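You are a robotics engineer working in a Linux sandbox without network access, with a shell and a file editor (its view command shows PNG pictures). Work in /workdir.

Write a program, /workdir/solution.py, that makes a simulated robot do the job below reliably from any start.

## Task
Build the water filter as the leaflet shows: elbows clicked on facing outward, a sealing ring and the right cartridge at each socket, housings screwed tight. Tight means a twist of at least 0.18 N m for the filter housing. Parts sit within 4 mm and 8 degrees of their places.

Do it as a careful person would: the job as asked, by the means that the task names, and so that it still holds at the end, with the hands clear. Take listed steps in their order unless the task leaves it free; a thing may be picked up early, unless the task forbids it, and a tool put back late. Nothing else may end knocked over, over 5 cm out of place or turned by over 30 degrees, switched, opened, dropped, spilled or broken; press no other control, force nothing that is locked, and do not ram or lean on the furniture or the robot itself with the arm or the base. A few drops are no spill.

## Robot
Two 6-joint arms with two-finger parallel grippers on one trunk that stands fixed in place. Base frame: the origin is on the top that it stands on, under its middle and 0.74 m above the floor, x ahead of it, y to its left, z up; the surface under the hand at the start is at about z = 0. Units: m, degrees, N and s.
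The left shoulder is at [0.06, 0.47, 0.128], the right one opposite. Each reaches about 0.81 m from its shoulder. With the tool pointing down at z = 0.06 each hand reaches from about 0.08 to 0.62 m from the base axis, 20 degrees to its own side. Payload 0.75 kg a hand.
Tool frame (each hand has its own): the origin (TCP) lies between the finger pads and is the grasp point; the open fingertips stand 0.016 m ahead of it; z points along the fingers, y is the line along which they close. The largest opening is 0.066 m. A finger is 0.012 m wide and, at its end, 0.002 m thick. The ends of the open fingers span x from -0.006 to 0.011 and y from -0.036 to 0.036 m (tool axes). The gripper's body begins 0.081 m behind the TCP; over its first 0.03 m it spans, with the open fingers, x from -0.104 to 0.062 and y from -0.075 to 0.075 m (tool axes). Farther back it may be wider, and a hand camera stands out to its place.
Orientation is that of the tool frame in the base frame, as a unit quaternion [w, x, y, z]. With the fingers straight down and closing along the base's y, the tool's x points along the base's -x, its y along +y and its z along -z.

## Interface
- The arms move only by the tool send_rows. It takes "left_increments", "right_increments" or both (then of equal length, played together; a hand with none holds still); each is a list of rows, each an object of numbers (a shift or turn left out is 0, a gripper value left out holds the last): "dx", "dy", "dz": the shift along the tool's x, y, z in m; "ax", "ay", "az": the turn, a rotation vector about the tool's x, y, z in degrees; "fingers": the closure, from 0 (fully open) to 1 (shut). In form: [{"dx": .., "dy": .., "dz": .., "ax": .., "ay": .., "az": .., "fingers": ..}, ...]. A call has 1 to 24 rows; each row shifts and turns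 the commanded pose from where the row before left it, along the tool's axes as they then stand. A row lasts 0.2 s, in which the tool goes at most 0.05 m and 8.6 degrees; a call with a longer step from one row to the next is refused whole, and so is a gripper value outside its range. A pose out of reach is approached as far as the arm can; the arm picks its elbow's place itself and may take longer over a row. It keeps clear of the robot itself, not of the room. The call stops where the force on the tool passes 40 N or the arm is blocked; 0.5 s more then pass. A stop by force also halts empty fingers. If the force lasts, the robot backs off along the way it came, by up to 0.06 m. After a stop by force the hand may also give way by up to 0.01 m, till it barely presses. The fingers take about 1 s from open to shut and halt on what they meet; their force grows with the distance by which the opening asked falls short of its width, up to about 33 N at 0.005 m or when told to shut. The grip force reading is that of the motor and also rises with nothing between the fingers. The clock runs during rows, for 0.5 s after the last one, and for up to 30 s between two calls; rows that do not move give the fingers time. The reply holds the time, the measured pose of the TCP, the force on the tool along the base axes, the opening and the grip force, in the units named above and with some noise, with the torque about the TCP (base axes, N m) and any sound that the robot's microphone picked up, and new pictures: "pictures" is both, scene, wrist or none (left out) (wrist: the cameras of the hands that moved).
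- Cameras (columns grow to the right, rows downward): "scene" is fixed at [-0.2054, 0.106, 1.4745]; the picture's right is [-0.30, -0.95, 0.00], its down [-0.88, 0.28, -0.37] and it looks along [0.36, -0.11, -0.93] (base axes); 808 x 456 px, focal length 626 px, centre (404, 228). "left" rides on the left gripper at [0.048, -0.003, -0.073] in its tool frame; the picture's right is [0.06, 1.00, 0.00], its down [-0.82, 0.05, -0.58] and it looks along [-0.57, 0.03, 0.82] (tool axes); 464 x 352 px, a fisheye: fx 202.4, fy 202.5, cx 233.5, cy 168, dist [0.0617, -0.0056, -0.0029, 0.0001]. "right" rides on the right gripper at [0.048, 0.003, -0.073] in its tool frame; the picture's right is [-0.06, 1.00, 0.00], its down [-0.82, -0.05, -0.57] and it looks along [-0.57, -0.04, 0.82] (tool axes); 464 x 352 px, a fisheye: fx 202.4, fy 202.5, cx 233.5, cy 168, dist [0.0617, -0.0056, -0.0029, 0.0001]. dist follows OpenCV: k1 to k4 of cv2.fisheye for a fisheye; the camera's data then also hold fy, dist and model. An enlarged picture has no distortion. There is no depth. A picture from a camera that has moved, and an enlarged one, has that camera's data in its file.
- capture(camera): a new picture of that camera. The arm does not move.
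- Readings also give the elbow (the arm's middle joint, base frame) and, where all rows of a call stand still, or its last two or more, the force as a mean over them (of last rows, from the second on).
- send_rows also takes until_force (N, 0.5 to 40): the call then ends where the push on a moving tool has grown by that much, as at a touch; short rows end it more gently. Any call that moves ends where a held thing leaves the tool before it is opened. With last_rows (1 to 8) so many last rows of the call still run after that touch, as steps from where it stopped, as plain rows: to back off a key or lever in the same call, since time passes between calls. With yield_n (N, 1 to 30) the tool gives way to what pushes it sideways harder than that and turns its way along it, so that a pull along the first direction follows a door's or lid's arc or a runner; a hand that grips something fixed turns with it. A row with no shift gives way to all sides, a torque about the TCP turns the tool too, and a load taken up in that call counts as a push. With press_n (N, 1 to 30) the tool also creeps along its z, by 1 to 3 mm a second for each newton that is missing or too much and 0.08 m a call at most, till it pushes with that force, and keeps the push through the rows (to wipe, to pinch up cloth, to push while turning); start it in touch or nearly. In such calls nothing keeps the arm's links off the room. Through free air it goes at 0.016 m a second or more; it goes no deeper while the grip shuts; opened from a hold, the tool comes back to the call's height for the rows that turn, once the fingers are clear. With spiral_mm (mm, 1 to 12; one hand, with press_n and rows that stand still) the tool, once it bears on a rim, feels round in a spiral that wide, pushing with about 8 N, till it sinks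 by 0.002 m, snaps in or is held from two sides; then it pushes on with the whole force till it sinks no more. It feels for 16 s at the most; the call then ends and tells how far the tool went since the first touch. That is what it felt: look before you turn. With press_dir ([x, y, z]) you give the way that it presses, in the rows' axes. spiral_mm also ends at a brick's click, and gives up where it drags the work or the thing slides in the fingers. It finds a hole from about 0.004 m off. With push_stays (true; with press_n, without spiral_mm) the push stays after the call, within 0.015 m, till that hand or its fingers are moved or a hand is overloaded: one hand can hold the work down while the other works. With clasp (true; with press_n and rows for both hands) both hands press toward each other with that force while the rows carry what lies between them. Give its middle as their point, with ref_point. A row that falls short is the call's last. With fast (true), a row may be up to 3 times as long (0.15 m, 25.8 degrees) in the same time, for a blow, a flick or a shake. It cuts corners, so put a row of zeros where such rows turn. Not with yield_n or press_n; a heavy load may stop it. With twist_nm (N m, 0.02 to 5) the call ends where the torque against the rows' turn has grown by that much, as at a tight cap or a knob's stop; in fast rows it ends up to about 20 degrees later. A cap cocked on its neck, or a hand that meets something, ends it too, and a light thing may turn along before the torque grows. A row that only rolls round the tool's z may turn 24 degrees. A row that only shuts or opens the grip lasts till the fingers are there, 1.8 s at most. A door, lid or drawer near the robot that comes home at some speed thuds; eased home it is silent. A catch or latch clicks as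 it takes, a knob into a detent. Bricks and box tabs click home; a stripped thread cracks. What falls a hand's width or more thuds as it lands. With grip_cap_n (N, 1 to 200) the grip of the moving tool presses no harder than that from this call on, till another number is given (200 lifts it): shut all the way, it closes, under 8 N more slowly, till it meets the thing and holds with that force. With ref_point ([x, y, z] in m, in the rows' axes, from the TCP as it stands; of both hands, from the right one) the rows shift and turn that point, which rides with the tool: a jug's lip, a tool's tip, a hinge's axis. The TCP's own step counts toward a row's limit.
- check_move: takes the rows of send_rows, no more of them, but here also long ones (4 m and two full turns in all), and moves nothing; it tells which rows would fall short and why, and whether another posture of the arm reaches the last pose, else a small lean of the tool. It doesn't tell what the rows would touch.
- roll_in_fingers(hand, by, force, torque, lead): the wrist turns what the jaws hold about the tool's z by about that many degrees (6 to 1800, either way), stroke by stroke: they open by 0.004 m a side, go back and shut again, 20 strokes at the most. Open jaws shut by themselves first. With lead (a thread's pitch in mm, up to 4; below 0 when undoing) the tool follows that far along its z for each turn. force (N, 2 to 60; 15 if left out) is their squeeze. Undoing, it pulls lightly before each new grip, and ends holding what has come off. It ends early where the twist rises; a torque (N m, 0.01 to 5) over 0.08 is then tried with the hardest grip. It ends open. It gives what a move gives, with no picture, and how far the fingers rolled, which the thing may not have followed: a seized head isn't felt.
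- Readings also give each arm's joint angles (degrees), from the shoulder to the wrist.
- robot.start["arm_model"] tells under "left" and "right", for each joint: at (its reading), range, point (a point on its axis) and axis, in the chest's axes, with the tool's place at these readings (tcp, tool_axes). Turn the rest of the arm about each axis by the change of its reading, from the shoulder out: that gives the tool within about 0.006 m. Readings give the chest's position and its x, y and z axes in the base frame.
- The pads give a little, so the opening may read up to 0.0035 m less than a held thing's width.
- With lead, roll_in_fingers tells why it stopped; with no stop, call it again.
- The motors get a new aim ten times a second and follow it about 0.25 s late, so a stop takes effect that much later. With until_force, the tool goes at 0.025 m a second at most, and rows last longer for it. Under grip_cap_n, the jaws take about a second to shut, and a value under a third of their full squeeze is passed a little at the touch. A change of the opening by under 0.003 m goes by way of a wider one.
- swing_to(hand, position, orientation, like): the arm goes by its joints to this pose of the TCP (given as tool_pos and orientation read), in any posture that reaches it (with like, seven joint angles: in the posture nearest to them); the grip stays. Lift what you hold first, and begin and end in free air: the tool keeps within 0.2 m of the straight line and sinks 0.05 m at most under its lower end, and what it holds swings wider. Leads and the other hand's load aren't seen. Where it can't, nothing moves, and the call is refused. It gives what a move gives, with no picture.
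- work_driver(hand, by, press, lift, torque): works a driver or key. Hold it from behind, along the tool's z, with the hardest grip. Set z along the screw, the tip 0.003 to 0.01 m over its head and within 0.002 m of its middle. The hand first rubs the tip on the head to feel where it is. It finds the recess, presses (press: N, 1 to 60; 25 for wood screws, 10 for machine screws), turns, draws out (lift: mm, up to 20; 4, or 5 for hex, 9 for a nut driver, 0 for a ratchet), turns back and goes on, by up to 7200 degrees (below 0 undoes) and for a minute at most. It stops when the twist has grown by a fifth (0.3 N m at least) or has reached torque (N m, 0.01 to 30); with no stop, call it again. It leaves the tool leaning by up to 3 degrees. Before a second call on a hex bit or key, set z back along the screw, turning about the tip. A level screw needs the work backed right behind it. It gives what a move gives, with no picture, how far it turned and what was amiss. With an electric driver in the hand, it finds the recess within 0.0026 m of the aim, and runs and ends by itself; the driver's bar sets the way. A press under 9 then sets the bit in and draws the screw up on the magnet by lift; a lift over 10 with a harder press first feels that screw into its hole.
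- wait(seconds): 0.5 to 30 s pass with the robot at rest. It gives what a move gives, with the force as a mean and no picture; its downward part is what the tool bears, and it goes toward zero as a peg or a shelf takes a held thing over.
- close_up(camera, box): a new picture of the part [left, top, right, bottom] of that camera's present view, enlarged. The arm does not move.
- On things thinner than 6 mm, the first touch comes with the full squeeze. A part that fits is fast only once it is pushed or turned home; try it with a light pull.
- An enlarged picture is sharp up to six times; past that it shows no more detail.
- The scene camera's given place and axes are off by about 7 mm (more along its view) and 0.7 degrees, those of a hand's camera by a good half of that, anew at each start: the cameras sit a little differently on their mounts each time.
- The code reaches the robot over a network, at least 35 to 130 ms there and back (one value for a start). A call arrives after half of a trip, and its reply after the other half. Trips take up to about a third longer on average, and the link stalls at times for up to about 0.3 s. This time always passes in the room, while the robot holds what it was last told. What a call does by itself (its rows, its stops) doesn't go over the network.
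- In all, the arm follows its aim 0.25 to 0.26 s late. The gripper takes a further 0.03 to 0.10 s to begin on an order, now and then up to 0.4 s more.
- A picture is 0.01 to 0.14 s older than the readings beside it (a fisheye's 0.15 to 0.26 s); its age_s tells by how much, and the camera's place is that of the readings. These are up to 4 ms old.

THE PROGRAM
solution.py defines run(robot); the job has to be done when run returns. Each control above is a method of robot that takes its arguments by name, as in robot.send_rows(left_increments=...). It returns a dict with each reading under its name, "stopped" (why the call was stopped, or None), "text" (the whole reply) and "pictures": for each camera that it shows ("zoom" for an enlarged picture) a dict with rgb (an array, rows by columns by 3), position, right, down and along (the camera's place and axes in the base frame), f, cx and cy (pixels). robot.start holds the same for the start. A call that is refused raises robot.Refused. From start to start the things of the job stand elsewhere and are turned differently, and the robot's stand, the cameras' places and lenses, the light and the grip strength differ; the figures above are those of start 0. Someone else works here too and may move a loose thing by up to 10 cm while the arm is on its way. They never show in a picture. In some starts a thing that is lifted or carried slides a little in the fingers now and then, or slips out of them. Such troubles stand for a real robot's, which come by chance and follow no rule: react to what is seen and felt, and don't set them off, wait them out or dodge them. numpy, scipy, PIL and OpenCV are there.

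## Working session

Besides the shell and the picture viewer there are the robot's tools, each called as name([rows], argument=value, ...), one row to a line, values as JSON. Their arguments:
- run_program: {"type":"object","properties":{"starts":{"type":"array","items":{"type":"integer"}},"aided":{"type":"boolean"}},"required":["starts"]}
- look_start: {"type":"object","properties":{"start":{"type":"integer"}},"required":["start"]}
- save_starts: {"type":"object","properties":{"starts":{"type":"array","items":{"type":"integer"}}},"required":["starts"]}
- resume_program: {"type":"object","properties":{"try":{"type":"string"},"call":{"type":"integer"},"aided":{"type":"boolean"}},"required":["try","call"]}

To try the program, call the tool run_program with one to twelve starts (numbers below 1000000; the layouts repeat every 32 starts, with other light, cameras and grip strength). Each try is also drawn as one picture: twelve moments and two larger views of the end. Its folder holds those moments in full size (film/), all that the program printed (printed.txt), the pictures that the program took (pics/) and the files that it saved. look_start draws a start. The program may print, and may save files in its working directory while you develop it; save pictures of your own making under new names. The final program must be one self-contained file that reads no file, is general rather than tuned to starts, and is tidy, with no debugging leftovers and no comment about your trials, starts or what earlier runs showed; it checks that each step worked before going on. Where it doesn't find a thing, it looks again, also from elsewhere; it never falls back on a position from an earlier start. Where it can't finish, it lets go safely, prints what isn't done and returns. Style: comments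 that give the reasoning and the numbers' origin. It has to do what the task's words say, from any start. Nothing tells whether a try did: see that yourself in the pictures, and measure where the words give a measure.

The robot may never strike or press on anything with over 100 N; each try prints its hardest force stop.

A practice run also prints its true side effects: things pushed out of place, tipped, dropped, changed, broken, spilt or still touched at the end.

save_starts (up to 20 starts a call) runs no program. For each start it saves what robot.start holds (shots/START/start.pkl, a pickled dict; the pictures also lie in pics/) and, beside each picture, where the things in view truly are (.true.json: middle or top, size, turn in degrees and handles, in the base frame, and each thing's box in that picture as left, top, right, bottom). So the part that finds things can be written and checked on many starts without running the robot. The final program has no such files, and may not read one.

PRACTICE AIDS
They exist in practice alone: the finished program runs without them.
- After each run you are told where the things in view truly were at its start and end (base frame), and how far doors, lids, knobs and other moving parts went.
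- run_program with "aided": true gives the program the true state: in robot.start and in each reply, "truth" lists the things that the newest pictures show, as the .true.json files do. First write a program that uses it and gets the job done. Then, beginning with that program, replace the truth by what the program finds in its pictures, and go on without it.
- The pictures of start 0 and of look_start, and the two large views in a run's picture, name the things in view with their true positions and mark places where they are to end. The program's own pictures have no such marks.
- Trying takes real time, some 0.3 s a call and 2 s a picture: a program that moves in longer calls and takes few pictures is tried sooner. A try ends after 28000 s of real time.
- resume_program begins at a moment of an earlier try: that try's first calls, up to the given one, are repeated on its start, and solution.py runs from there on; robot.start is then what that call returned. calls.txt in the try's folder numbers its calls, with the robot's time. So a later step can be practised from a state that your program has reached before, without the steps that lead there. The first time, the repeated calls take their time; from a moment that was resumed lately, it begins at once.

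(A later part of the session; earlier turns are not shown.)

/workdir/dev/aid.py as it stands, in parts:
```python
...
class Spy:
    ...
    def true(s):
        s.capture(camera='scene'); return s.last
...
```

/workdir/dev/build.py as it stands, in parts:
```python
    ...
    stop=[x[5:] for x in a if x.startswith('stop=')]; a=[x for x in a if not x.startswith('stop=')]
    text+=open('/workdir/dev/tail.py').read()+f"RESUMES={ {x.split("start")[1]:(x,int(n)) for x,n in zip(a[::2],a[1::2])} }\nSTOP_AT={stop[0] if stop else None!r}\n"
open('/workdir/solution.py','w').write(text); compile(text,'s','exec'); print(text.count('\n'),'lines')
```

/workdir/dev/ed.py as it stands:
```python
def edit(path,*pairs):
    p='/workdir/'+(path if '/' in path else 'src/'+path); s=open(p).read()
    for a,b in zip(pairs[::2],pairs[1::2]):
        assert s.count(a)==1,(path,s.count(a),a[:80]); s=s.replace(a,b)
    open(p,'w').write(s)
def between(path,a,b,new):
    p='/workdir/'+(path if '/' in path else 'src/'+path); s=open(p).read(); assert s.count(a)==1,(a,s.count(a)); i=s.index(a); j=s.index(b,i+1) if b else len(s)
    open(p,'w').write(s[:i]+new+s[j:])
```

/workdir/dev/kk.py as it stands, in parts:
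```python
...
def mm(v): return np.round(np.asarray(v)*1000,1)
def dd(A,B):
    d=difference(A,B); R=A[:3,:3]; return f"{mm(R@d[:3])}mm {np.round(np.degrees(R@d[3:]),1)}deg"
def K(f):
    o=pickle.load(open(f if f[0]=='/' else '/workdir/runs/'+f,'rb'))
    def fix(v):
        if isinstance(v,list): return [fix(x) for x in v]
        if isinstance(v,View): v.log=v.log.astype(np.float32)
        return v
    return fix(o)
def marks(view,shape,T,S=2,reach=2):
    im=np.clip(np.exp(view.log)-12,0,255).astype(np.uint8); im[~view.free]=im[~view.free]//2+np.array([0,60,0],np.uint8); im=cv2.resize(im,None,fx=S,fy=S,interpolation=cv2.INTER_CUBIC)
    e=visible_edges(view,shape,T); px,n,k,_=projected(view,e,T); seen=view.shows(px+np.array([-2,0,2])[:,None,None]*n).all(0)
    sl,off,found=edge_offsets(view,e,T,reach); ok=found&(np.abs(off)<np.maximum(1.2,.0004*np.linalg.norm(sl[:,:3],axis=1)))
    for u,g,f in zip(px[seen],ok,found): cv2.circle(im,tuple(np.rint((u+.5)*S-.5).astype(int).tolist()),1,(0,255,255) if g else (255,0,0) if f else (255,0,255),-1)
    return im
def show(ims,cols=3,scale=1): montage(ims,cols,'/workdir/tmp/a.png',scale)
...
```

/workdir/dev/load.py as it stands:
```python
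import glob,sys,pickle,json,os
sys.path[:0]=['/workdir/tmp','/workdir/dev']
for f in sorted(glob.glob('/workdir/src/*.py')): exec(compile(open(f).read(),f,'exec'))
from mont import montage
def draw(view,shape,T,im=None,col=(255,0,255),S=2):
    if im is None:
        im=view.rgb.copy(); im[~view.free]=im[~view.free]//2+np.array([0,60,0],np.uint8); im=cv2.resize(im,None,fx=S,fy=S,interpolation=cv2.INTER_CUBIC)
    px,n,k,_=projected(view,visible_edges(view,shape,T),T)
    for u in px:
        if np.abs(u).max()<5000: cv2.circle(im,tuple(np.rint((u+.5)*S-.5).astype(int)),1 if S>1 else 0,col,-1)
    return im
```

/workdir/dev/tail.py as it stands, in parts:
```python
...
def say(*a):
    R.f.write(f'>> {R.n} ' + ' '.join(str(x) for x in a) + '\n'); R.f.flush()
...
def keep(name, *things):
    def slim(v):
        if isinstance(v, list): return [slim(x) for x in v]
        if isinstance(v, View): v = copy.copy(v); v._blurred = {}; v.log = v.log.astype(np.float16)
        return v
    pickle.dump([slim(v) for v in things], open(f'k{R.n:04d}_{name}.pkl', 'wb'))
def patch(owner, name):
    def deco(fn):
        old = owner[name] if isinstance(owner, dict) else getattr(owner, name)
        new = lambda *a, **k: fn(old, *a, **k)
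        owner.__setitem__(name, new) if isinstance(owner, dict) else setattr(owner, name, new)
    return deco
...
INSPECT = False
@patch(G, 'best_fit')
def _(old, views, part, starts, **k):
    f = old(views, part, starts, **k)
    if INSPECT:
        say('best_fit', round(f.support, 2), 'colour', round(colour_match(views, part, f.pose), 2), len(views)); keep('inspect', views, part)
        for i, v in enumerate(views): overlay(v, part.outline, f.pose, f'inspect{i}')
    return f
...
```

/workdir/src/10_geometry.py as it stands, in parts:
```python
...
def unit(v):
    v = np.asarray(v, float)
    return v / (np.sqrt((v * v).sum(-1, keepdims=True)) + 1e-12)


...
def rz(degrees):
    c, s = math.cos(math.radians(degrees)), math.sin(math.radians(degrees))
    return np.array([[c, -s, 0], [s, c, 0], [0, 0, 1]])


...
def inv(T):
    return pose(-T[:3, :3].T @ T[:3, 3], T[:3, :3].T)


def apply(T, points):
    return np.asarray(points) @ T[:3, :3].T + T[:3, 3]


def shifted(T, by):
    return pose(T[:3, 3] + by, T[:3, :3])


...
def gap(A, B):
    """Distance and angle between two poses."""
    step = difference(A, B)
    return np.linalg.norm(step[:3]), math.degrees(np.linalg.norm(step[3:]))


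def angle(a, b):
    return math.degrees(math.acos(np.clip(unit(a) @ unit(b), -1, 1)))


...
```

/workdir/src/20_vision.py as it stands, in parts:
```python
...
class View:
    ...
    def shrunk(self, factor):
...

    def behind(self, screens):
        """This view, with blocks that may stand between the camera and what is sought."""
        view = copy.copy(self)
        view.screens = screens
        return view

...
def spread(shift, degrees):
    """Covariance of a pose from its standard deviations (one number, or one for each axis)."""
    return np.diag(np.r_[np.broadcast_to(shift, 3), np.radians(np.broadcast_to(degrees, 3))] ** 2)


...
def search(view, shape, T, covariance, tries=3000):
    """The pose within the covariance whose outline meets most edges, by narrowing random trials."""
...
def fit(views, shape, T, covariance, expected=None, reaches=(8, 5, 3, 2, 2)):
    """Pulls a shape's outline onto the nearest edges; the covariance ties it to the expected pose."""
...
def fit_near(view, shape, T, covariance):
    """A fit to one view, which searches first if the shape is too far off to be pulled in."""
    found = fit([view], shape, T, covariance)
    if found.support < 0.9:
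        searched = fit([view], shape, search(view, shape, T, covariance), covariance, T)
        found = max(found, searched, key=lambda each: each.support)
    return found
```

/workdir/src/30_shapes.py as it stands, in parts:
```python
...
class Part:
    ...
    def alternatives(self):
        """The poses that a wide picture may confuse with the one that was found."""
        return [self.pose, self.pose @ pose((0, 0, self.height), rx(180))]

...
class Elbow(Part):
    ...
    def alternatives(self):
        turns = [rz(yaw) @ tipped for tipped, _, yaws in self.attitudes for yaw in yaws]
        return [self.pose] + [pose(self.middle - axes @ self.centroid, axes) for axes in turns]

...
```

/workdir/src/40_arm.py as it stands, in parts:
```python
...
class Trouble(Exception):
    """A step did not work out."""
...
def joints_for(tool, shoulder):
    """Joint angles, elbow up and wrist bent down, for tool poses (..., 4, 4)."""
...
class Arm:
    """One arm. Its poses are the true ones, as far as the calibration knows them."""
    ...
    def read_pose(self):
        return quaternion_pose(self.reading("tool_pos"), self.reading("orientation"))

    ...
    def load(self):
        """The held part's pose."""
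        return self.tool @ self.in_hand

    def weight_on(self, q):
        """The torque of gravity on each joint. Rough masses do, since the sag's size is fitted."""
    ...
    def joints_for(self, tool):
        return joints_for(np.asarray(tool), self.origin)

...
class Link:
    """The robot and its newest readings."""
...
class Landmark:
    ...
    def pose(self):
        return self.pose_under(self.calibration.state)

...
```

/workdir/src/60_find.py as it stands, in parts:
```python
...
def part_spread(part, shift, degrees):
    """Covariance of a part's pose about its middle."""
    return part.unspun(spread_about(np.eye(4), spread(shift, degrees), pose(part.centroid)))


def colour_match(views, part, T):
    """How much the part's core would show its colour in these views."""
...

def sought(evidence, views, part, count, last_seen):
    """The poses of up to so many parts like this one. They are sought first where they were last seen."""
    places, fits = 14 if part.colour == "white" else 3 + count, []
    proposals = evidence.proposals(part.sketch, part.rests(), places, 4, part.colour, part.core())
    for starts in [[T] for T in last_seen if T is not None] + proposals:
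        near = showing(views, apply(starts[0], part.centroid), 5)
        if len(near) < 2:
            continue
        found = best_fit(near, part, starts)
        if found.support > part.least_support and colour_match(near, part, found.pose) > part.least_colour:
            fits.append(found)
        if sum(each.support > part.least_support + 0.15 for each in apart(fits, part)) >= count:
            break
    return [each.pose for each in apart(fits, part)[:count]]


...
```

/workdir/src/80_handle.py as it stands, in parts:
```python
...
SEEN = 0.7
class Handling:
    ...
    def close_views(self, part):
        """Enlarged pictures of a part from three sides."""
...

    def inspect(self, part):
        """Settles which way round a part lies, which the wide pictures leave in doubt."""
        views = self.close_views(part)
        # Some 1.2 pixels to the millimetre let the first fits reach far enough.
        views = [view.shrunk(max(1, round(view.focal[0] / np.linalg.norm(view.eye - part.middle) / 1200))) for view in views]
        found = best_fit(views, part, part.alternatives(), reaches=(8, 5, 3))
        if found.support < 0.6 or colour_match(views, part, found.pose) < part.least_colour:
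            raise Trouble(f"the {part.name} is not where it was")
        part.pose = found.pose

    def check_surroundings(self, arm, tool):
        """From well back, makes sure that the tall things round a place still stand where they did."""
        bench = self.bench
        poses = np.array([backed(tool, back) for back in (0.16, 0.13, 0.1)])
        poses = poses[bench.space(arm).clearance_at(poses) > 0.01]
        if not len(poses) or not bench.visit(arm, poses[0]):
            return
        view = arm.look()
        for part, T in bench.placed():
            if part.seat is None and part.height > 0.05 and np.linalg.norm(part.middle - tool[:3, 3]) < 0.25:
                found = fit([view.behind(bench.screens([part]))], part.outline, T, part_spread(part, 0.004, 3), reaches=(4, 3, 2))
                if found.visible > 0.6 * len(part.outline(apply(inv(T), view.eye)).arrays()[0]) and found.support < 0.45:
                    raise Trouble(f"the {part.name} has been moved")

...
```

```bash
cd /workdir/dev; cat > t6.py <<'E'
from kk import *
d=json.load(open('/workdir/shots/21/pics/000_scene.true.json'))
d=d if isinstance(d,list) else d.get('things',d)
for t in d:
    if 'base' in t['name'] or 'board' in t['name']: print(t)
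st=pickle.load(open('/workdir/shots/21/start.pkl','rb'))
class R: start=st
link=Link(R); arm=Arm(link,'right')
for f in sorted(glob.glob('/workdir/runs/028_start21/k*_inspect.pkl')):
    views,part=K(f); t=[t for t in d if t['name']==part.name][0]
    T=pose(t['centre'],rz(t['yaw']))@pose((-.00735,0,-.016))
    print(f[-17:],part.name,'survey',mm(part.middle-apply(T,part.centroid)))
    for v in views:
        S=shifted(T,[.008,0,0]); cov=part_spread(part,.007,2)
        r=fit_near(v,part.outline,S,cov); q=joints_for(v.read_pose@inv(arm.nominal_mount),arm.shoulder)
        ray=unit(apply(T,part.centroid)-v.eye); e=apply(r.pose,part.centroid)-apply(T,part.centroid); e2=e-ray*(e@ray)
        print('   ',round(r.support,2),'err',mm(e),'across',mm(e2),'ray',np.round(ray,2),'q',np.round(q),'w',np.round(arm.weight_on(q),2))
E
python3 t6.py; grep " board " ../runs/028_start21/spy.txt | head -20
```

```text
{'name': 'filter base', 'centre': [0.286, 0.008, 0.027], 'size': [0.27, 0.13, 0.054], 'yaw': 6.0, 'tilt': 0, 'foot_top_z': [0.0, 0.054], 'box': [324, 166, 398, 309]}
{'name': 'ribbed board', 'centre': [0.314, 0.264, 0.014], 'size': [0.25, 0.25, 0.028], 'yaw': -92.0, 'tilt': 0, 'foot_top_z': [0.0, 0.028], 'box': [156, 157, 302, 286]}
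{'name': 'peg board', 'centre': [0.366, -0.348, 0.012], 'size': [0.25, 0.25, 0.024], 'yaw': -87.0, 'tilt': 0, 'foot_top_z': [0.0, 0.024], 'box': [479, 145, 613, 270]}
k0082_inspect.pkl blue elbow survey [12.4 -5.4 -1.7]
    0.66 err [18.6 -6.2  1.5] across [14.4  1.6  7.8] ray [ 0.39 -0.72 -0.58] q [ 62.   9. 119. -39.  82. 133.] w [ 0.    4.38  2.37  0.38 -0.41 -0.  ]
    0.58 err [13.1 -4.8 -4.2] across [ 9.6  0.4 -8.1] ray [-0.47  0.71 -0.53] q [ -10.   14.   99.   32.  100. -139.] w [ 0.    5.17  2.75 -0.38 -0.4  -0.  ]
    0.36 err [16.3  4.3 -2.8] across [10.  -0.5  6.5] ray [ 0.52  0.39 -0.76] q [ 31. -38. 147.  -2.  41.  -4.] w [ 0.    1.07  3.63  0.01  0.43 -0.01]
k0129_inspect.pkl blue elbow survey [10.3 -4.8  0.8]
    0.41 err [ 9.3  5.4 -7. ] across [10.   3.8 -0.1] ray [-0.09  0.22 -0.97] q [ 35.  -4. 120.  -1.  64. -61.] w [ 0.    3.84  3.07 -0.05  0.04 -0.  ]
    0.66 err [19.8 -4.8  2.6] across [16.1  1.9  8.2] ray [ 0.39 -0.7  -0.6 ] q [ 62.   8. 119. -39.  82. 132.] w [ 0.    4.32  2.4   0.39 -0.41 -0.  ]
    0.52 err [21.6 -4.5  6.4] across [11.1 -5.4 14.3] ray [ 0.8   0.07 -0.6 ] q [ 63. -24. 155. -64.  43. 102.] w [ 0.    1.58  2.85  0.36 -0.16 -0.  ]
k0172_inspect.pkl green elbow survey [ 4.8 -1.6  1.9]
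    1.0 err [6.  0.5 1.7] across [ 5.1 -0.2 -1.4] ray [-0.26 -0.22 -0.94] q [  35.  -14.  132.  -11.   72. -133.] w [ 0.    2.55  2.78  0.07 -0.19  0.02]
    1.0 err [ 8.6 -4.3  6.5] across [ 9.7 -2.9  5.2] ray [ 0.51  0.64 -0.58] q [ -31.  -36.  162.   53.   59. -116.] w [ 0.    0.41  2.82 -0.44 -0.21 -0.  ]
    0.94 err [7.4 4.3 4.4] across [7.6 4.1 4.2] ray [ 0.61 -0.53 -0.59] q [ 67. -17. 149. -46.  72. 127.] w [ 0.    1.81  2.35  0.4  -0.37 -0.  ]
k0219_inspect.pkl green elbow survey [ 3.3 -1.8 -1.9]
    0.95 err [ 7.1 -1.5  2.1] across [ 5.9 -0.8 -2. ] ray [-0.29  0.17 -0.94] q [  1. -21. 140.  15.  66. 151.] w [ 0.    1.87  2.82 -0.12 -0.14 -0.02]
    0.97 err [7.5 4.9 4.9] across [8.  4.5 4.5] ray [ 0.62 -0.54 -0.57] q [ 67. -16. 149. -46.  72. 129.] w [ 0.    1.84  2.28  0.39 -0.39 -0.  ]
    0.98 err [ 8.9 -4.5  7.5] across [10.2 -3.   6.3] ray [ 0.53  0.64 -0.55] q [ -33.  -37.  164.   53.   60. -118.] w [ 0.    0.33  2.78 -0.44 -0.22 -0.  ]
k0267_inspect.pkl green elbow survey [ 4.2 -0.9 -0.7]
    0.96 err [7.9 1.8 2.5] across [8.1 1.1 2. ] ray [ 0.25 -0.79 -0.57] q [ 57.  -1. 133. -35.  82. 139.] w [ 0.    3.19  2.19  0.33 -0.45 -0.  ]
    0.94 err [ 8.7 -2.1  4.6] across [9.1 0.5 1.6] ray [ 0.1   0.65 -0.75] q [ -12.  -23.  145.   33.   63. -113.] w [ 0.    1.68  2.84 -0.35 -0.13 -0.  ]
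    0.99 err [ 6.8 -1.6  3.6] across [ 6.3 -2.3 -0.5] ray [-0.14 -0.15 -0.98] q [ 17. -24. 141.  -1.  64. 144.] w [ 0.    1.68  2.98  0.05 -0.06  0.  ]
>> 75 board right [-1.7  0.7  1.2]mm [ 0.  -0.1  0. ]deg
>> 75 board right [-0.4 -1.5  0.4]mm [-0.1  0.1  0.1]deg
>> 75 board right [ 3.3 -1.4  1. ]mm [-0.1 -0.2 -0. ]deg
>> 75 board right [-2.3 -2.   0.4]mm [-0.1  0.2 -0.2]deg
>> 75 board right [-1.8  0.1 -0.2]mm [ 0.1  0.2 -0.1]deg
>> 75 board right [-0.6  2.   0.5]mm [ 0.2  0.1 -0.2]deg
>> 75 board right [ 1.4 -0.2  0.2]mm [0.1 0.  0.1]deg
>> 75 board right [ 0.4 -0.1 -0.3]mm [-0.1 -0.   0.1]deg
>> 75 board left None
>> 75 board left [-1.4  1.8  0.7]mm [-0.  -0.  -0.1]deg
>> 75 board left [1.9 1.2 0.4]mm [ 0.1 -0.   0.1]deg
>> 75 board left [-1.3  0.9 -0.3]mm [-0.   0.1  0.1]deg
>> 75 board left [-1.5 -1.5 -0.1]mm [-0.1  0.2  0.1]deg
>> 75 board left [ 0.1 -1.8  0.4]mm [-0.1  0.1  0.1]deg
>> 75 board left [ 1.7 -1.3  0.9]mm [-0.2 -0.   0. ]deg
>> 122 board left None
>> 122 board left [ 0.5 -0.1 -0.1]mm [0.  0.  0.2]deg
>> 122 board left [-0.9  0.5 -0.6]mm [-0.   0.1 -0.1]deg
>> 122 board left [-0.8  0.5 -0.4]mm [ 0.   0.1 -0.1]deg
>> 122 board left [-0.2  0.  -0.6]mm [-0.1 -0.   0.1]deg
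```

```bash
cd /workdir/dev; cat ed.py; ls ../runs/*/k*_inspect.pkl; cat > e.py <<'E'
from ed import *
edit('20_vision.py','''    def behind(self, screens):''','''    def slid(self, by):
        view = copy.copy(self)
        view.pose = shifted(self.pose, by)
        return view

    def behind(self, screens):''')
between('80_handle.py','    def inspect(self, part):','    def check_surroundings','''    def inspect(self, part):
        """Settles which way round a part lies, which the wide pictures leave in doubt."""
        found, views = orientation(self.close_views(part), part)
        if found.support < 0.6 or colour_match(views, part, found.pose) < part.least_colour:
            raise Trouble(f"the {part.name} is not where it was")
        part.pose = found.pose

''')
edit('60_find.py','''def sought(''','''def orientation(views, part):
    """The best fit of any of a part's alternative poses to enlarged views, and the views as slid to suit it.

    From postures so unlike each other the cameras disagree by up to 10 mm, which is a third of an elbow."""
    def reconciled(views, T, reaches):
        owns = [fit([view], part.outline, T, spread(0.004, 0.01), reaches=reaches).pose for view in views]
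        views = [view.slid((T - own)[:3, 3]) for view, own in zip(views, owns)]
        return fit(views, part.outline, T, part_spread(part, 0.002, 10), reaches=reaches[1:]), views

    eyes = [view.eye for view in views]
    # Some 1.2 pixels to the millimetre let the first fits reach far enough.
    views = [view.shrunk(max(1, round(view.focal[0] / np.linalg.norm(view.eye - part.middle) / 1200))) for view in views]
    views = [view.slid((part.pose - search(view, part.outline, part.pose, spread(0.006, 0.01)))[:3, 3]) for view in views]
    fits = [reconciled(views, T, (8, 5, 3)) for T in part.alternatives()]
    for reaches in ((5, 3, 2), (3, 2, 2)):
        fits = [reconciled(slid, each.pose, reaches) for each, slid in sorted(fits, key=lambda pair: -pair[0].support)[:6]]
    found, views = max(fits, key=lambda pair: pair[0].support)
    # It is the cameras' mean that is trusted.
    back = np.mean([eye - view.eye for eye, view in zip(eyes, views)], 0)
    found.pose = shifted(found.pose, back)
    return found, [view.slid(back) for view in views]


def sought(''')
E
python3 e.py; cat > t7.py <<'E'
from kk import *
import time
rnd=np.random.default_rng(1); ims=[]
for f in sorted(glob.glob('/workdir/runs/02[0-9]*/k*_inspect.pkl')):
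    views,part=K(f); P=part.pose
    for trial in range(3):
        part.pose=P if trial==0 else shifted(part.alternatives()[rnd.integers(len(part.alternatives()))],rnd.normal(size=3)*.002)
        t=time.time(); r,vs=orientation(views,part)
        if trial==0: T0=r.pose; ims+=[marks(v,part.outline,r.pose) for v in vs]
        print(f[14:],part.name,round(r.support,2),round(colour_match(vs,part,r.pose),2),dd(P if trial==0 else T0,r.pose),'tilt',round(angle(r.pose[:3,2],Z)),round(time.time()-t,1))
        part.pose=P
show(ims[-18:],6,.8)
E
python3 t7.py
```

```text
def edit(path,*pairs):
    p='/workdir/'+(path if '/' in path else 'src/'+path); s=open(p).read()
    for a,b in zip(pairs[::2],pairs[1::2]):
        assert s.count(a)==1,(path,s.count(a),a[:80]); s=s.replace(a,b)
    open(p,'w').write(s)
def between(path,a,b,new):
    p='/workdir/'+(path if '/' in path else 'src/'+path); s=open(p).read(); assert s.count(a)==1,(a,s.count(a)); i=s.index(a); j=s.index(b,i+1) if b else len(s)
    open(p,'w').write(s[:i]+new+s[j:])
../runs/021_start15/k0080_inspect.pkl
../runs/021_start15/k0118_inspect.pkl
../runs/021_start21/k0083_inspect.pkl
../runs/021_start21/k0126_inspect.pkl
../runs/021_start21/k0171_inspect.pkl
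../runs/021_start21/k0305_inspect.pkl
../runs/022_start21/k0171_inspect.pkl
../runs/028_start15/k0084_inspect.pkl
../runs/028_start15/k0128_inspect.pkl
../runs/028_start21/k0082_inspect.pkl
../runs/028_start21/k0129_inspect.pkl
../runs/028_start21/k0172_inspect.pkl
../runs/028_start21/k0219_inspect.pkl
../runs/028_start21/k0267_inspect.pkl
021_start15/k0080_inspect.pkl blue elbow 0.97 0.85 [3.7 2.  1.6]mm [ 3.2 -5.1  1.1]deg tilt 0 3.7
021_start15/k0080_inspect.pkl blue elbow 0.63 0.87 [11.1 -0.3 -7.5]mm [-1.6 -2.9 -3. ]deg tilt 3 4.0
021_start15/k0080_inspect.pkl blue elbow 0.97 0.85 [ 0.2 -0.1 -0.1]mm [ 0.3 -0.2  0.4]deg tilt 0 4.5
021_start15/k0118_inspect.pkl green elbow 0.97 0.94 [2.3 2.6 0.2]mm [ 2.6 -5.2  1. ]deg tilt 2 4.0
021_start15/k0118_inspect.pkl green elbow 0.73 0.97 [ 4.7 -4.1 -3.7]mm [-0.9 -3.1 -2.4]deg tilt 4 3.9
021_start15/k0118_inspect.pkl green elbow 0.6 0.92 [ 2.6 -4.  -9. ]mm [ 0.6  0.3 -3.7]deg tilt 1 3.9
021_start21/k0083_inspect.pkl blue elbow 0.95 0.85 [-3.4  3.5  0.9]mm [1.3 8.9 1.4]deg tilt 1 3.8
021_start21/k0083_inspect.pkl blue elbow 0.95 0.85 [ 0. -0.  0.]mm [-0. -0.  0.]deg tilt 1 3.7
021_start21/k0083_inspect.pkl blue elbow 0.8 0.9 [ 2.7 -6.2 -4.6]mm [ 0.1 -1.   0. ]deg tilt 1 3.7
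021_start21/k0126_inspect.pkl green elbow 0.92 0.88 [ 2.8 -1.2  0.3]mm [-4.8 -6.5 -2.3]deg tilt 1 4.0
021_start21/k0126_inspect.pkl green elbow 0.92 0.88 [ 0.1  0.1 -0.1]mm [-0.1 -0.1 -0. ]deg tilt 1 3.7
021_start21/k0126_inspect.pkl green elbow 0.71 0.87 [-0.2  3.5 -4.6]mm [ 0.2 -0.8  2.4]deg tilt 1 3.7
021_start21/k0171_inspect.pkl green elbow 0.98 0.89 [4.1 1.1 2.5]mm [  1.7 -11.2  -0.2]deg tilt 1 3.8
021_start21/k0171_inspect.pkl green elbow 0.72 0.85 [ 2.1  3.9 -4.8]mm [ 0.2 -0.   0.1]deg tilt 1 3.8
021_start21/k0171_inspect.pkl green elbow 0.99 0.89 [-0. -0. -0.]mm [ 0. -0.  0.]deg tilt 1 3.7
021_start21/k0305_inspect.pkl green elbow 0.9 0.94 [ 1.   2.9 -0.2]mm [ 4.4 -0.4  2.4]deg tilt 1 4.2
021_start21/k0305_inspect.pkl green elbow 0.91 0.94 [ 0.3  0.6 -0.3]mm [ 0.8  0.  -0.6]deg tilt 1 4.1
021_start21/k0305_inspect.pkl green elbow 0.9 0.94 [-0.1 -0.  -0.2]mm [-0.   0.   0.1]deg tilt 0 4.0
022_start21/k0171_inspect.pkl green elbow 0.98 0.89 [4.2 1.3 2.5]mm [  1.7 -11.2  -0.1]deg tilt 1 3.9
022_start21/k0171_inspect.pkl green elbow 0.71 0.88 [ 4.7  2.7 -1.9]mm [-1.  -0.6 -0. ]deg tilt 0 4.0
022_start21/k0171_inspect.pkl green elbow 0.73 0.75 [-2.8 -0.2  1.7]mm [0.1 0.2 0.2]deg tilt 1 4.3
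028_start15/k0084_inspect.pkl blue elbow 0.97 0.81 [5.4 4.8 0.9]mm [ 4.7 -6.3  1.2]deg tilt 0 4.0
028_start15/k0084_inspect.pkl blue elbow 0.98 0.81 [ 0.3  1.1 -0.7]mm [ 0.1 -0.2  0.1]deg tilt 0 4.3
028_start15/k0084_inspect.pkl blue elbow 0.92 0.81 [-0.3  0.2 -2.6]mm [-0.   0.1 -0.2]deg tilt 0 5.0
028_start15/k0128_inspect.pkl green elbow 0.96 0.89 [4.5 4.9 0.7]mm [ 6.8 -6.9  1.1]deg tilt 1 4.2
028_start15/k0128_inspect.pkl green elbow 0.96 0.89 [ 0.1 -0.1  0.5]mm [-0.  -0.  -0.1]deg tilt 1 4.1
028_start15/k0128_inspect.pkl green elbow 0.5 0.94 [ 4.8  1.4 -8.1]mm [ 1.4 -0.7 -3.5]deg tilt 1 4.3
028_start21/k0082_inspect.pkl blue elbow 0.92 0.67 [-1.8  0.6  1.4]mm [-6.6  2.5  0.9]deg tilt 0 4.2
028_start21/k0082_inspect.pkl blue elbow 0.94 0.67 [-0.1  0.5 -0.5]mm [-0.2  0.1 -0. ]deg tilt 0 4.2
028_start21/k0082_inspect.pkl blue elbow 0.7 0.57 [ 0.5 -3.3  0.1]mm [-1.1 -0.7 -0.7]deg tilt 1 3.9
028_start21/k0129_inspect.pkl blue elbow 0.95 0.81 [6.3 2.8 2. ]mm [-3.  -5.   2.6]deg tilt 0 4.1
028_start21/k0129_inspect.pkl blue elbow 0.89 0.81 [ 0.   0.4 -3.4]mm [-0.1  0.3 -0.2]deg tilt 1 4.3
028_start21/k0129_inspect.pkl blue elbow 0.49 0.7 [17.3 -4.1 -3.8]mm [-0.5 -1.4  0.7]deg tilt 1 4.5
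028_start21/k0172_inspect.pkl green elbow 0.99 0.9 [5.4 1.3 2.6]mm [ -1.3 -10.1  -0.4]deg tilt 1 4.0
028_start21/k0172_inspect.pkl green elbow 0.56 0.85 [ 1.1 -3.9 -6.8]mm [ -1.6   0.1 -37.4]deg tilt 1 3.9
028_start21/k0172_inspect.pkl green elbow 0.56 0.9 [ 3.4 -1.5 -3.1]mm [-0.3 -0.5  4. ]deg tilt 0 4.4
028_start21/k0219_inspect.pkl green elbow 0.91 0.88 [ 6.  -0.6  5.1]mm [-6.7 -5.7 -0. ]deg tilt 1 4.2
028_start21/k0219_inspect.pkl green elbow 0.86 0.88 [-2.1  2.3 -4.4]mm [ 0.4 -0.3  0. ]deg tilt 1 4.3
028_start21/k0219_inspect.pkl green elbow 0.91 0.88 [ 0.1  0.  -0. ]mm [-0. -0. -0.]deg tilt 1 4.1
028_start21/k0267_inspect.pkl green elbow 0.91 0.93 [ 6.4 -4.7  1.3]mm [-13.5  -9.4  -1.7]deg tilt 1 4.1
028_start21/k0267_inspect.pkl green elbow 0.83 0.93 [-0.  -1.4 -3.8]mm [-0.5  0.   0.3]deg tilt 1 4.4
028_start21/k0267_inspect.pkl green elbow 0.74 0.93 [ 3.3 -0.4 -3.1]mm [-3.5 -2.1  3.4]deg tilt 4 4.3
```

```bash
cd /workdir/dev; cat > e.py <<'E'
from ed import *
between('80_handle.py','    def inspect(self, part):','    def check_surroundings','''    def inspect(self, part):
        """Settles which way round a part lies, which the wide pictures leave in doubt."""
        found = orientation(self.close_views(part), part)
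        if found.support < SEEN:
            raise Trouble(f"the {part.name} is not where it was")
        part.pose = found.pose

''')
between('60_find.py','def orientation(','def sought(','''def orientation(views, part):
    """The best fit of any of a part's alternative poses to enlarged views.

    From postures so unlike each other the cameras disagree by up to 10 mm, so each view is slid to suit."""
    def centred(T):
        return [view.slid((T - search(view, part.outline, T, spread(0.006, 0.01)))[:3, 3]) for view in views]

    def reconciled(slid, T, *passes):
        for reaches in passes:
            slid = [view.slid((T - fit([view], part.outline, T, spread(0.004, 0.01), reaches=reaches).pose)[:3, 3])
                    for view in slid]
            found = fit(slid, part.outline, T, part_spread(part, 0.002, 10), reaches=reaches[1:])
            T = found.pose
        # It is the cameras' mean that is trusted.
        found.pose = shifted(T, np.mean([view.eye - moved.eye for view, moved in zip(views, slid)], 0))
        return found

    # Some 1.2 pixels to the millimetre let the first fits reach far enough.
    views = [view.shrunk(max(1, round(view.focal[0] / np.linalg.norm(view.eye - part.middle) / 1200))) for view in views]
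    first = centred(part.pose)
    rough = sorted((reconciled(first, T, (8, 5, 3)) for T in part.alternatives()), key=lambda each: -each.support)
    return max((reconciled(centred(each.pose), each.pose, (5, 3, 2), (3, 2, 2)) for each in rough[:8]),
               key=lambda each: each.support)


''')
edit('dev/tail.py','''@patch(G, 'best_fit')
def _(old, views, part, starts, **k):
    f = old(views, part, starts, **k)
    if INSPECT:
        say('best_fit', round(f.support, 2), 'colour', round(colour_match(views, part, f.pose), 2), len(views)); keep('inspect', views, part)
''','''@patch(G, 'orientation')
def _(old, views, part):
    f = old(views, part)
    if INSPECT:
        say('orientation', round(f.support, 2), len(views)); keep('inspect', views, part)
''')
E
python3 e.py; cat > t7.py <<'E'
from kk import *
import time
rnd=np.random.default_rng(1); ims=[]
for f in sorted(glob.glob('/workdir/runs/02[0-9]*/k*_inspect.pkl')):
    views,part=K(f); P=part.pose; o=[]
    for trial in range(4):
        part.pose=P if trial==0 else shifted(part.alternatives()[rnd.integers(len(part.alternatives()))],rnd.normal(size=3)*.002)
        t=time.time(); r=orientation(views,part)
        if trial==0: T0=r.pose
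        g=gap(P if trial==0 else T0,r.pose); o.append(f'{r.support:.2f} {g[0]*1000:.0f}mm {g[1]:.0f}deg')
        part.pose=P
    print(f[14:],' | '.join(o),round(time.time()-t,1))
E
python3 t7.py
```

```text
021_start15/k0080_inspect.pkl 0.97 5mm 6deg | 0.96 0mm 1deg | 0.96 0mm 0deg | 0.86 4mm 2deg 10.0
021_start15/k0118_inspect.pkl 0.95 3mm 6deg | 0.96 0mm 0deg | 0.94 0mm 0deg | 0.95 0mm 0deg 9.1
021_start21/k0083_inspect.pkl 0.96 4mm 8deg | 0.95 1mm 1deg | 0.95 1mm 1deg | 0.95 1mm 1deg 9.4
021_start21/k0126_inspect.pkl 0.94 4mm 9deg | 0.94 0mm 0deg | 0.80 2mm 2deg | 0.95 0mm 0deg 10.6
021_start21/k0171_inspect.pkl 0.99 5mm 11deg | 0.98 0mm 0deg | 0.97 0mm 1deg | 0.99 0mm 0deg 8.9
021_start21/k0305_inspect.pkl 0.90 3mm 5deg | 0.90 0mm 0deg | 0.91 1mm 0deg | 0.89 0mm 0deg 10.2
022_start21/k0171_inspect.pkl 0.99 5mm 11deg | 0.98 0mm 0deg | 0.88 4mm 0deg | 0.98 0mm 0deg 9.9
028_start15/k0084_inspect.pkl 0.98 7mm 8deg | 0.97 0mm 0deg | 0.97 0mm 0deg | 0.97 0mm 0deg 10.0
028_start15/k0128_inspect.pkl 0.96 7mm 10deg | 0.96 0mm 0deg | 0.96 0mm 0deg | 0.96 0mm 0deg 9.4
028_start21/k0082_inspect.pkl 0.92 2mm 7deg | 0.92 1mm 0deg | 0.92 0mm 0deg | 0.93 0mm 0deg 9.2
028_start21/k0129_inspect.pkl 0.95 7mm 6deg | 0.89 3mm 0deg | 0.95 0mm 0deg | 0.93 1mm 1deg 9.2
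028_start21/k0172_inspect.pkl 0.99 6mm 10deg | 0.99 0mm 0deg | 0.99 0mm 0deg | 0.98 0mm 0deg 8.8
028_start21/k0219_inspect.pkl 0.95 9mm 9deg | 0.95 0mm 0deg | 0.90 1mm 0deg | 0.95 0mm 0deg 9.9
028_start21/k0267_inspect.pkl 0.96 9mm 17deg | 0.96 0mm 0deg | 0.96 0mm 0deg | 0.97 1mm 1deg 10.0
```

```bash
cd /workdir; for s in 15 21; do echo == $s; grep ">>" runs/028_start$s/spy.txt | grep -E "twist|stroke|SEATED fil|base sup" | awk '/stroke/{p=1} p' | sed -E 's/ local.*//' | cut -c4-90 | awk '/twist/{printf "%s(%s) ", $3,$5; next} {print ""; print}' | grep -v '^$'; done; grep -E "twist_nm" runs/028_start21/spy.txt | cut -c1-330 | head -12
```

```text
== 15
514 stroke right 13 lean 14
0.05(154.5) -0.17(154.8) -0.1(154.8) -0.06(154.7) 0.07(154.7) 0.0(154.7) 0.02(154.7) 0.14(154.7) 0.12(154.6) 0.13(154.7) -0.12(154.0) 0.02(151.3) 0.01(150.6) -0.01(149.1) -0.07(145.9) 0.17(145.9) 0.37(145.9) 
586 base sup 0.98 n93 [-0.3 -0.5  0. ]mm [-0.   0.  -0.2]deg
587 SEATED filter housing True
604 base sup 0.90 n44 None 
606 base sup 0.96 n67 [-0.5 -0.2  0. ]mm [-0.   0.1 -0.2]deg
610 base sup 1.00 n77 [ 0.4  0.1 -0.1]mm [ 0. -0.  0.]deg
621 base sup 1.00 n74 [-0.3  0.7 -0.3]mm [ 0.1  0.  -0. ]deg
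634 base sup 1.00 n88 [ 0.1 -0.  -0.1]mm [0.  0.  0.1]deg
635 SEATED filter housing True
635 stroke right 19 lean 0
0.03(154.7) 0.04(152.7) 0.03(150.1) 0.03(149.1) -0.23(149.4) -0.03(149.4) 0.16(149.4) 0.35(149.4) 
690 base sup 0.98 n182 [-0.2 -2.   0.1]mm [-0.2  0.   0.5]deg
691 SEATED filter housing True
708 base sup 0.86 n49 None 
710 base sup 0.85 n45 None 
712 base sup 1.00 n74 [-0.9 -1.8 -0.7]mm [-0.2  0.1  0.1]deg
716 base sup 0.91 n39 None 
725 base sup 1.00 n43 None 
741 base sup 0.95 n104 [-1.6 -0.6 -0.1]mm [-0.   0.1  0. ]deg
742 SEATED filter housing True
742 stroke right 19 lean 0
0.02(156.4) 0.01(154.9) 0.04(151.0) 0.07(148.2) -0.2(149.4) 0.0(149.4) 0.21(149.4) 0.25(149.4) 0.34(149.4) 
800 base sup 0.97 n181 [-0.3 -0.5  0. ]mm [-0.1 -0.   0.3]deg
801 SEATED filter housing True
== 21
568 stroke left 19 lean 7
0.11(155.3) 0.09(152.9) -0.0(152.2) -0.02(151.9) -0.05(152.0) -0.06(152.0) 0.08(151.9) 0.06(151.8) 0.12(151.8) 0.06(151.9) 0.07(151.8) 0.01(149.9) 0.02(150.1) 0.01(150.0) -0.05(150.1) -0.04(150.0) 0.01(150.0) 0.04(149.9) 0.04(149.9) -0.09(149.8) 0.02(149.8) 0.05(148.2) -0.0(148.9) 0.06(148.8) -0.04(148.7) 0.08(148.7) 0.11(148.7) 0.12(148.6) 0.2(148.6) 0.27(148.6) 0.41(148.7) 
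650 SEATED filter housing True
664 base sup 0.99 n72 [1.3 0.8 0.3]mm [ 0.1 -0.1 -0.1]deg
668 base sup 1.00 n115 [1.5 0.7 0. ]mm [ 0.1 -0.2  0.1]deg
678 base sup 1.00 n126 [ 0.8  0.4 -0.2]mm [ 0.  -0.1  0.1]deg
695 base sup 1.00 n138 [ 0.5 -0.3 -0.1]mm [-0.  -0.   0.1]deg
696 SEATED filter housing True
696 stroke left 19 lean 0
0.05(154.3) 0.06(152.4) 0.04(151.5) 0.02(151.2) -0.11(148.3) 0.1(148.3) 0.22(148.3) 0.34(148.3) 
755 base sup 1.00 n124 [ 0.6 -0.3 -0. ]mm [-0.  -0.  -0.1]deg
756 SEATED filter housing True
774 base sup 0.98 n55 [ 0.1 -0.4 -0. ]mm [-0. -0.  0.]deg
778 base sup 0.99 n156 [-0.9  0.4 -0.1]mm [0.  0.1 0.1]deg
789 base sup 0.93 n85 [-2.   0.  -0.4]mm [0.  0.2 0. ]deg
806 base sup 0.92 n102 [-1.6 -0.6 -0.3]mm [-0.1  0.1  0. ]deg
807 SEATED filter housing True
807 stroke left 19 lean 0
0.02(154.5) 0.02(153.9) 0.06(152.8) 0.06(149.7) -0.11(149.3) 0.1(149.3) 0.23(149.3) 0.35(149.3) 
863 base sup 0.96 n104 [-0.7  0.3  0. ]mm [ 0.   0.  -0.3]deg
864 SEATED filter housing True
#579 t=922.6 send_rows {'left_increments': 24, 'twist_nm': 0.15} [0.3704, 0.0416, 0.1555] F[3.4, -4.7, 2.6] M[0.2, 0.08, 0.04] w=0.0547 
#580 t=928.0 send_rows {'left_increments': 24, 'twist_nm': 0.15} [0.3723, 0.0426, 0.1547] F[-2.2, 3.6, 0.2] M[-0.21, -0.22, 0.05] w=0.0547 
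#581 t=931.5 send_rows {'left_increments': 14, 'twist_nm': 0.15} [0.3731, 0.0418, 0.1543] F[1.2, -1.5, 3.0] M[0.42, 0.15, 0.07] w=0.0547 
#587 t=950.2 send_rows {'left_increments': 24, 'twist_nm': 0.15} [0.3709, 0.042, 0.1532] F[3.5, -4.8, -0.2] M[0.0, -0.06, 0.04] w=0.0548 
#588 t=955.7 send_rows {'left_increments': 24, 'twist_nm': 0.15} [0.3712, 0.0435, 0.152] F[-6.3, 8.4, 1.9] M[-0.1, 0.03, 0.06] w=0.0548 
#589 t=959.1 send_rows {'left_increments': 14, 'twist_nm': 0.15} [0.3716, 0.043, 0.1519] F[-5.1, 7.5, 1.7] M[0.27, 0.12, 0.06] w=0.0548 
#595 t=972.9 send_rows {'left_increments': 24, 'twist_nm': 0.15} [0.3694, 0.0423, 0.152] F[-3.2, 4.5, -4.4] M[-0.41, -0.31, -0.07] w=0.055 stopped in row 5 (left hand): the torque grew by the amount asked; the commanded pose is now the measured one
#608 t=994.6 send_rows {'left_increments': 24, 'twist_nm': 0.15} [0.3716, 0.0421, 0.1499] F[1.6, -1.7, 2.6] M[0.2, 0.35, 0.02] w=0.053 
#609 t=1000.0 send_rows {'left_increments': 24, 'twist_nm': 0.15} [0.3727, 0.0428, 0.1491] F[-4.7, 8.8, 1.8] M[0.13, 0.45, 0.04] w=0.053 
#610 t=1003.7 send_rows {'left_increments': 15, 'twist_nm': 0.15} [0.3732, 0.0419, 0.1489] F[-6.3, 9.9, -0.2] M[-0.36, -0.23, 0.05] w=0.053 
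#616 t=1017.4 send_rows {'left_increments': 24, 'twist_nm': 0.15} [0.3714, 0.0417, 0.15] F[-2.2, 4.2, -6.0] M[-0.3, -0.24, -0.03] w=0.0533 stopped in row 5 (left hand): the torque grew by the amount asked; the commanded pose is now the measured one
#629 t=1042.0 send_rows {'left_increments': 24, 'twist_nm': 0.15} [0.3711, 0.0425, 0.1486] F[-0.2, 1.4, 0.4] M[-0.27, 0.32, 0.06] w=0.0542 
```

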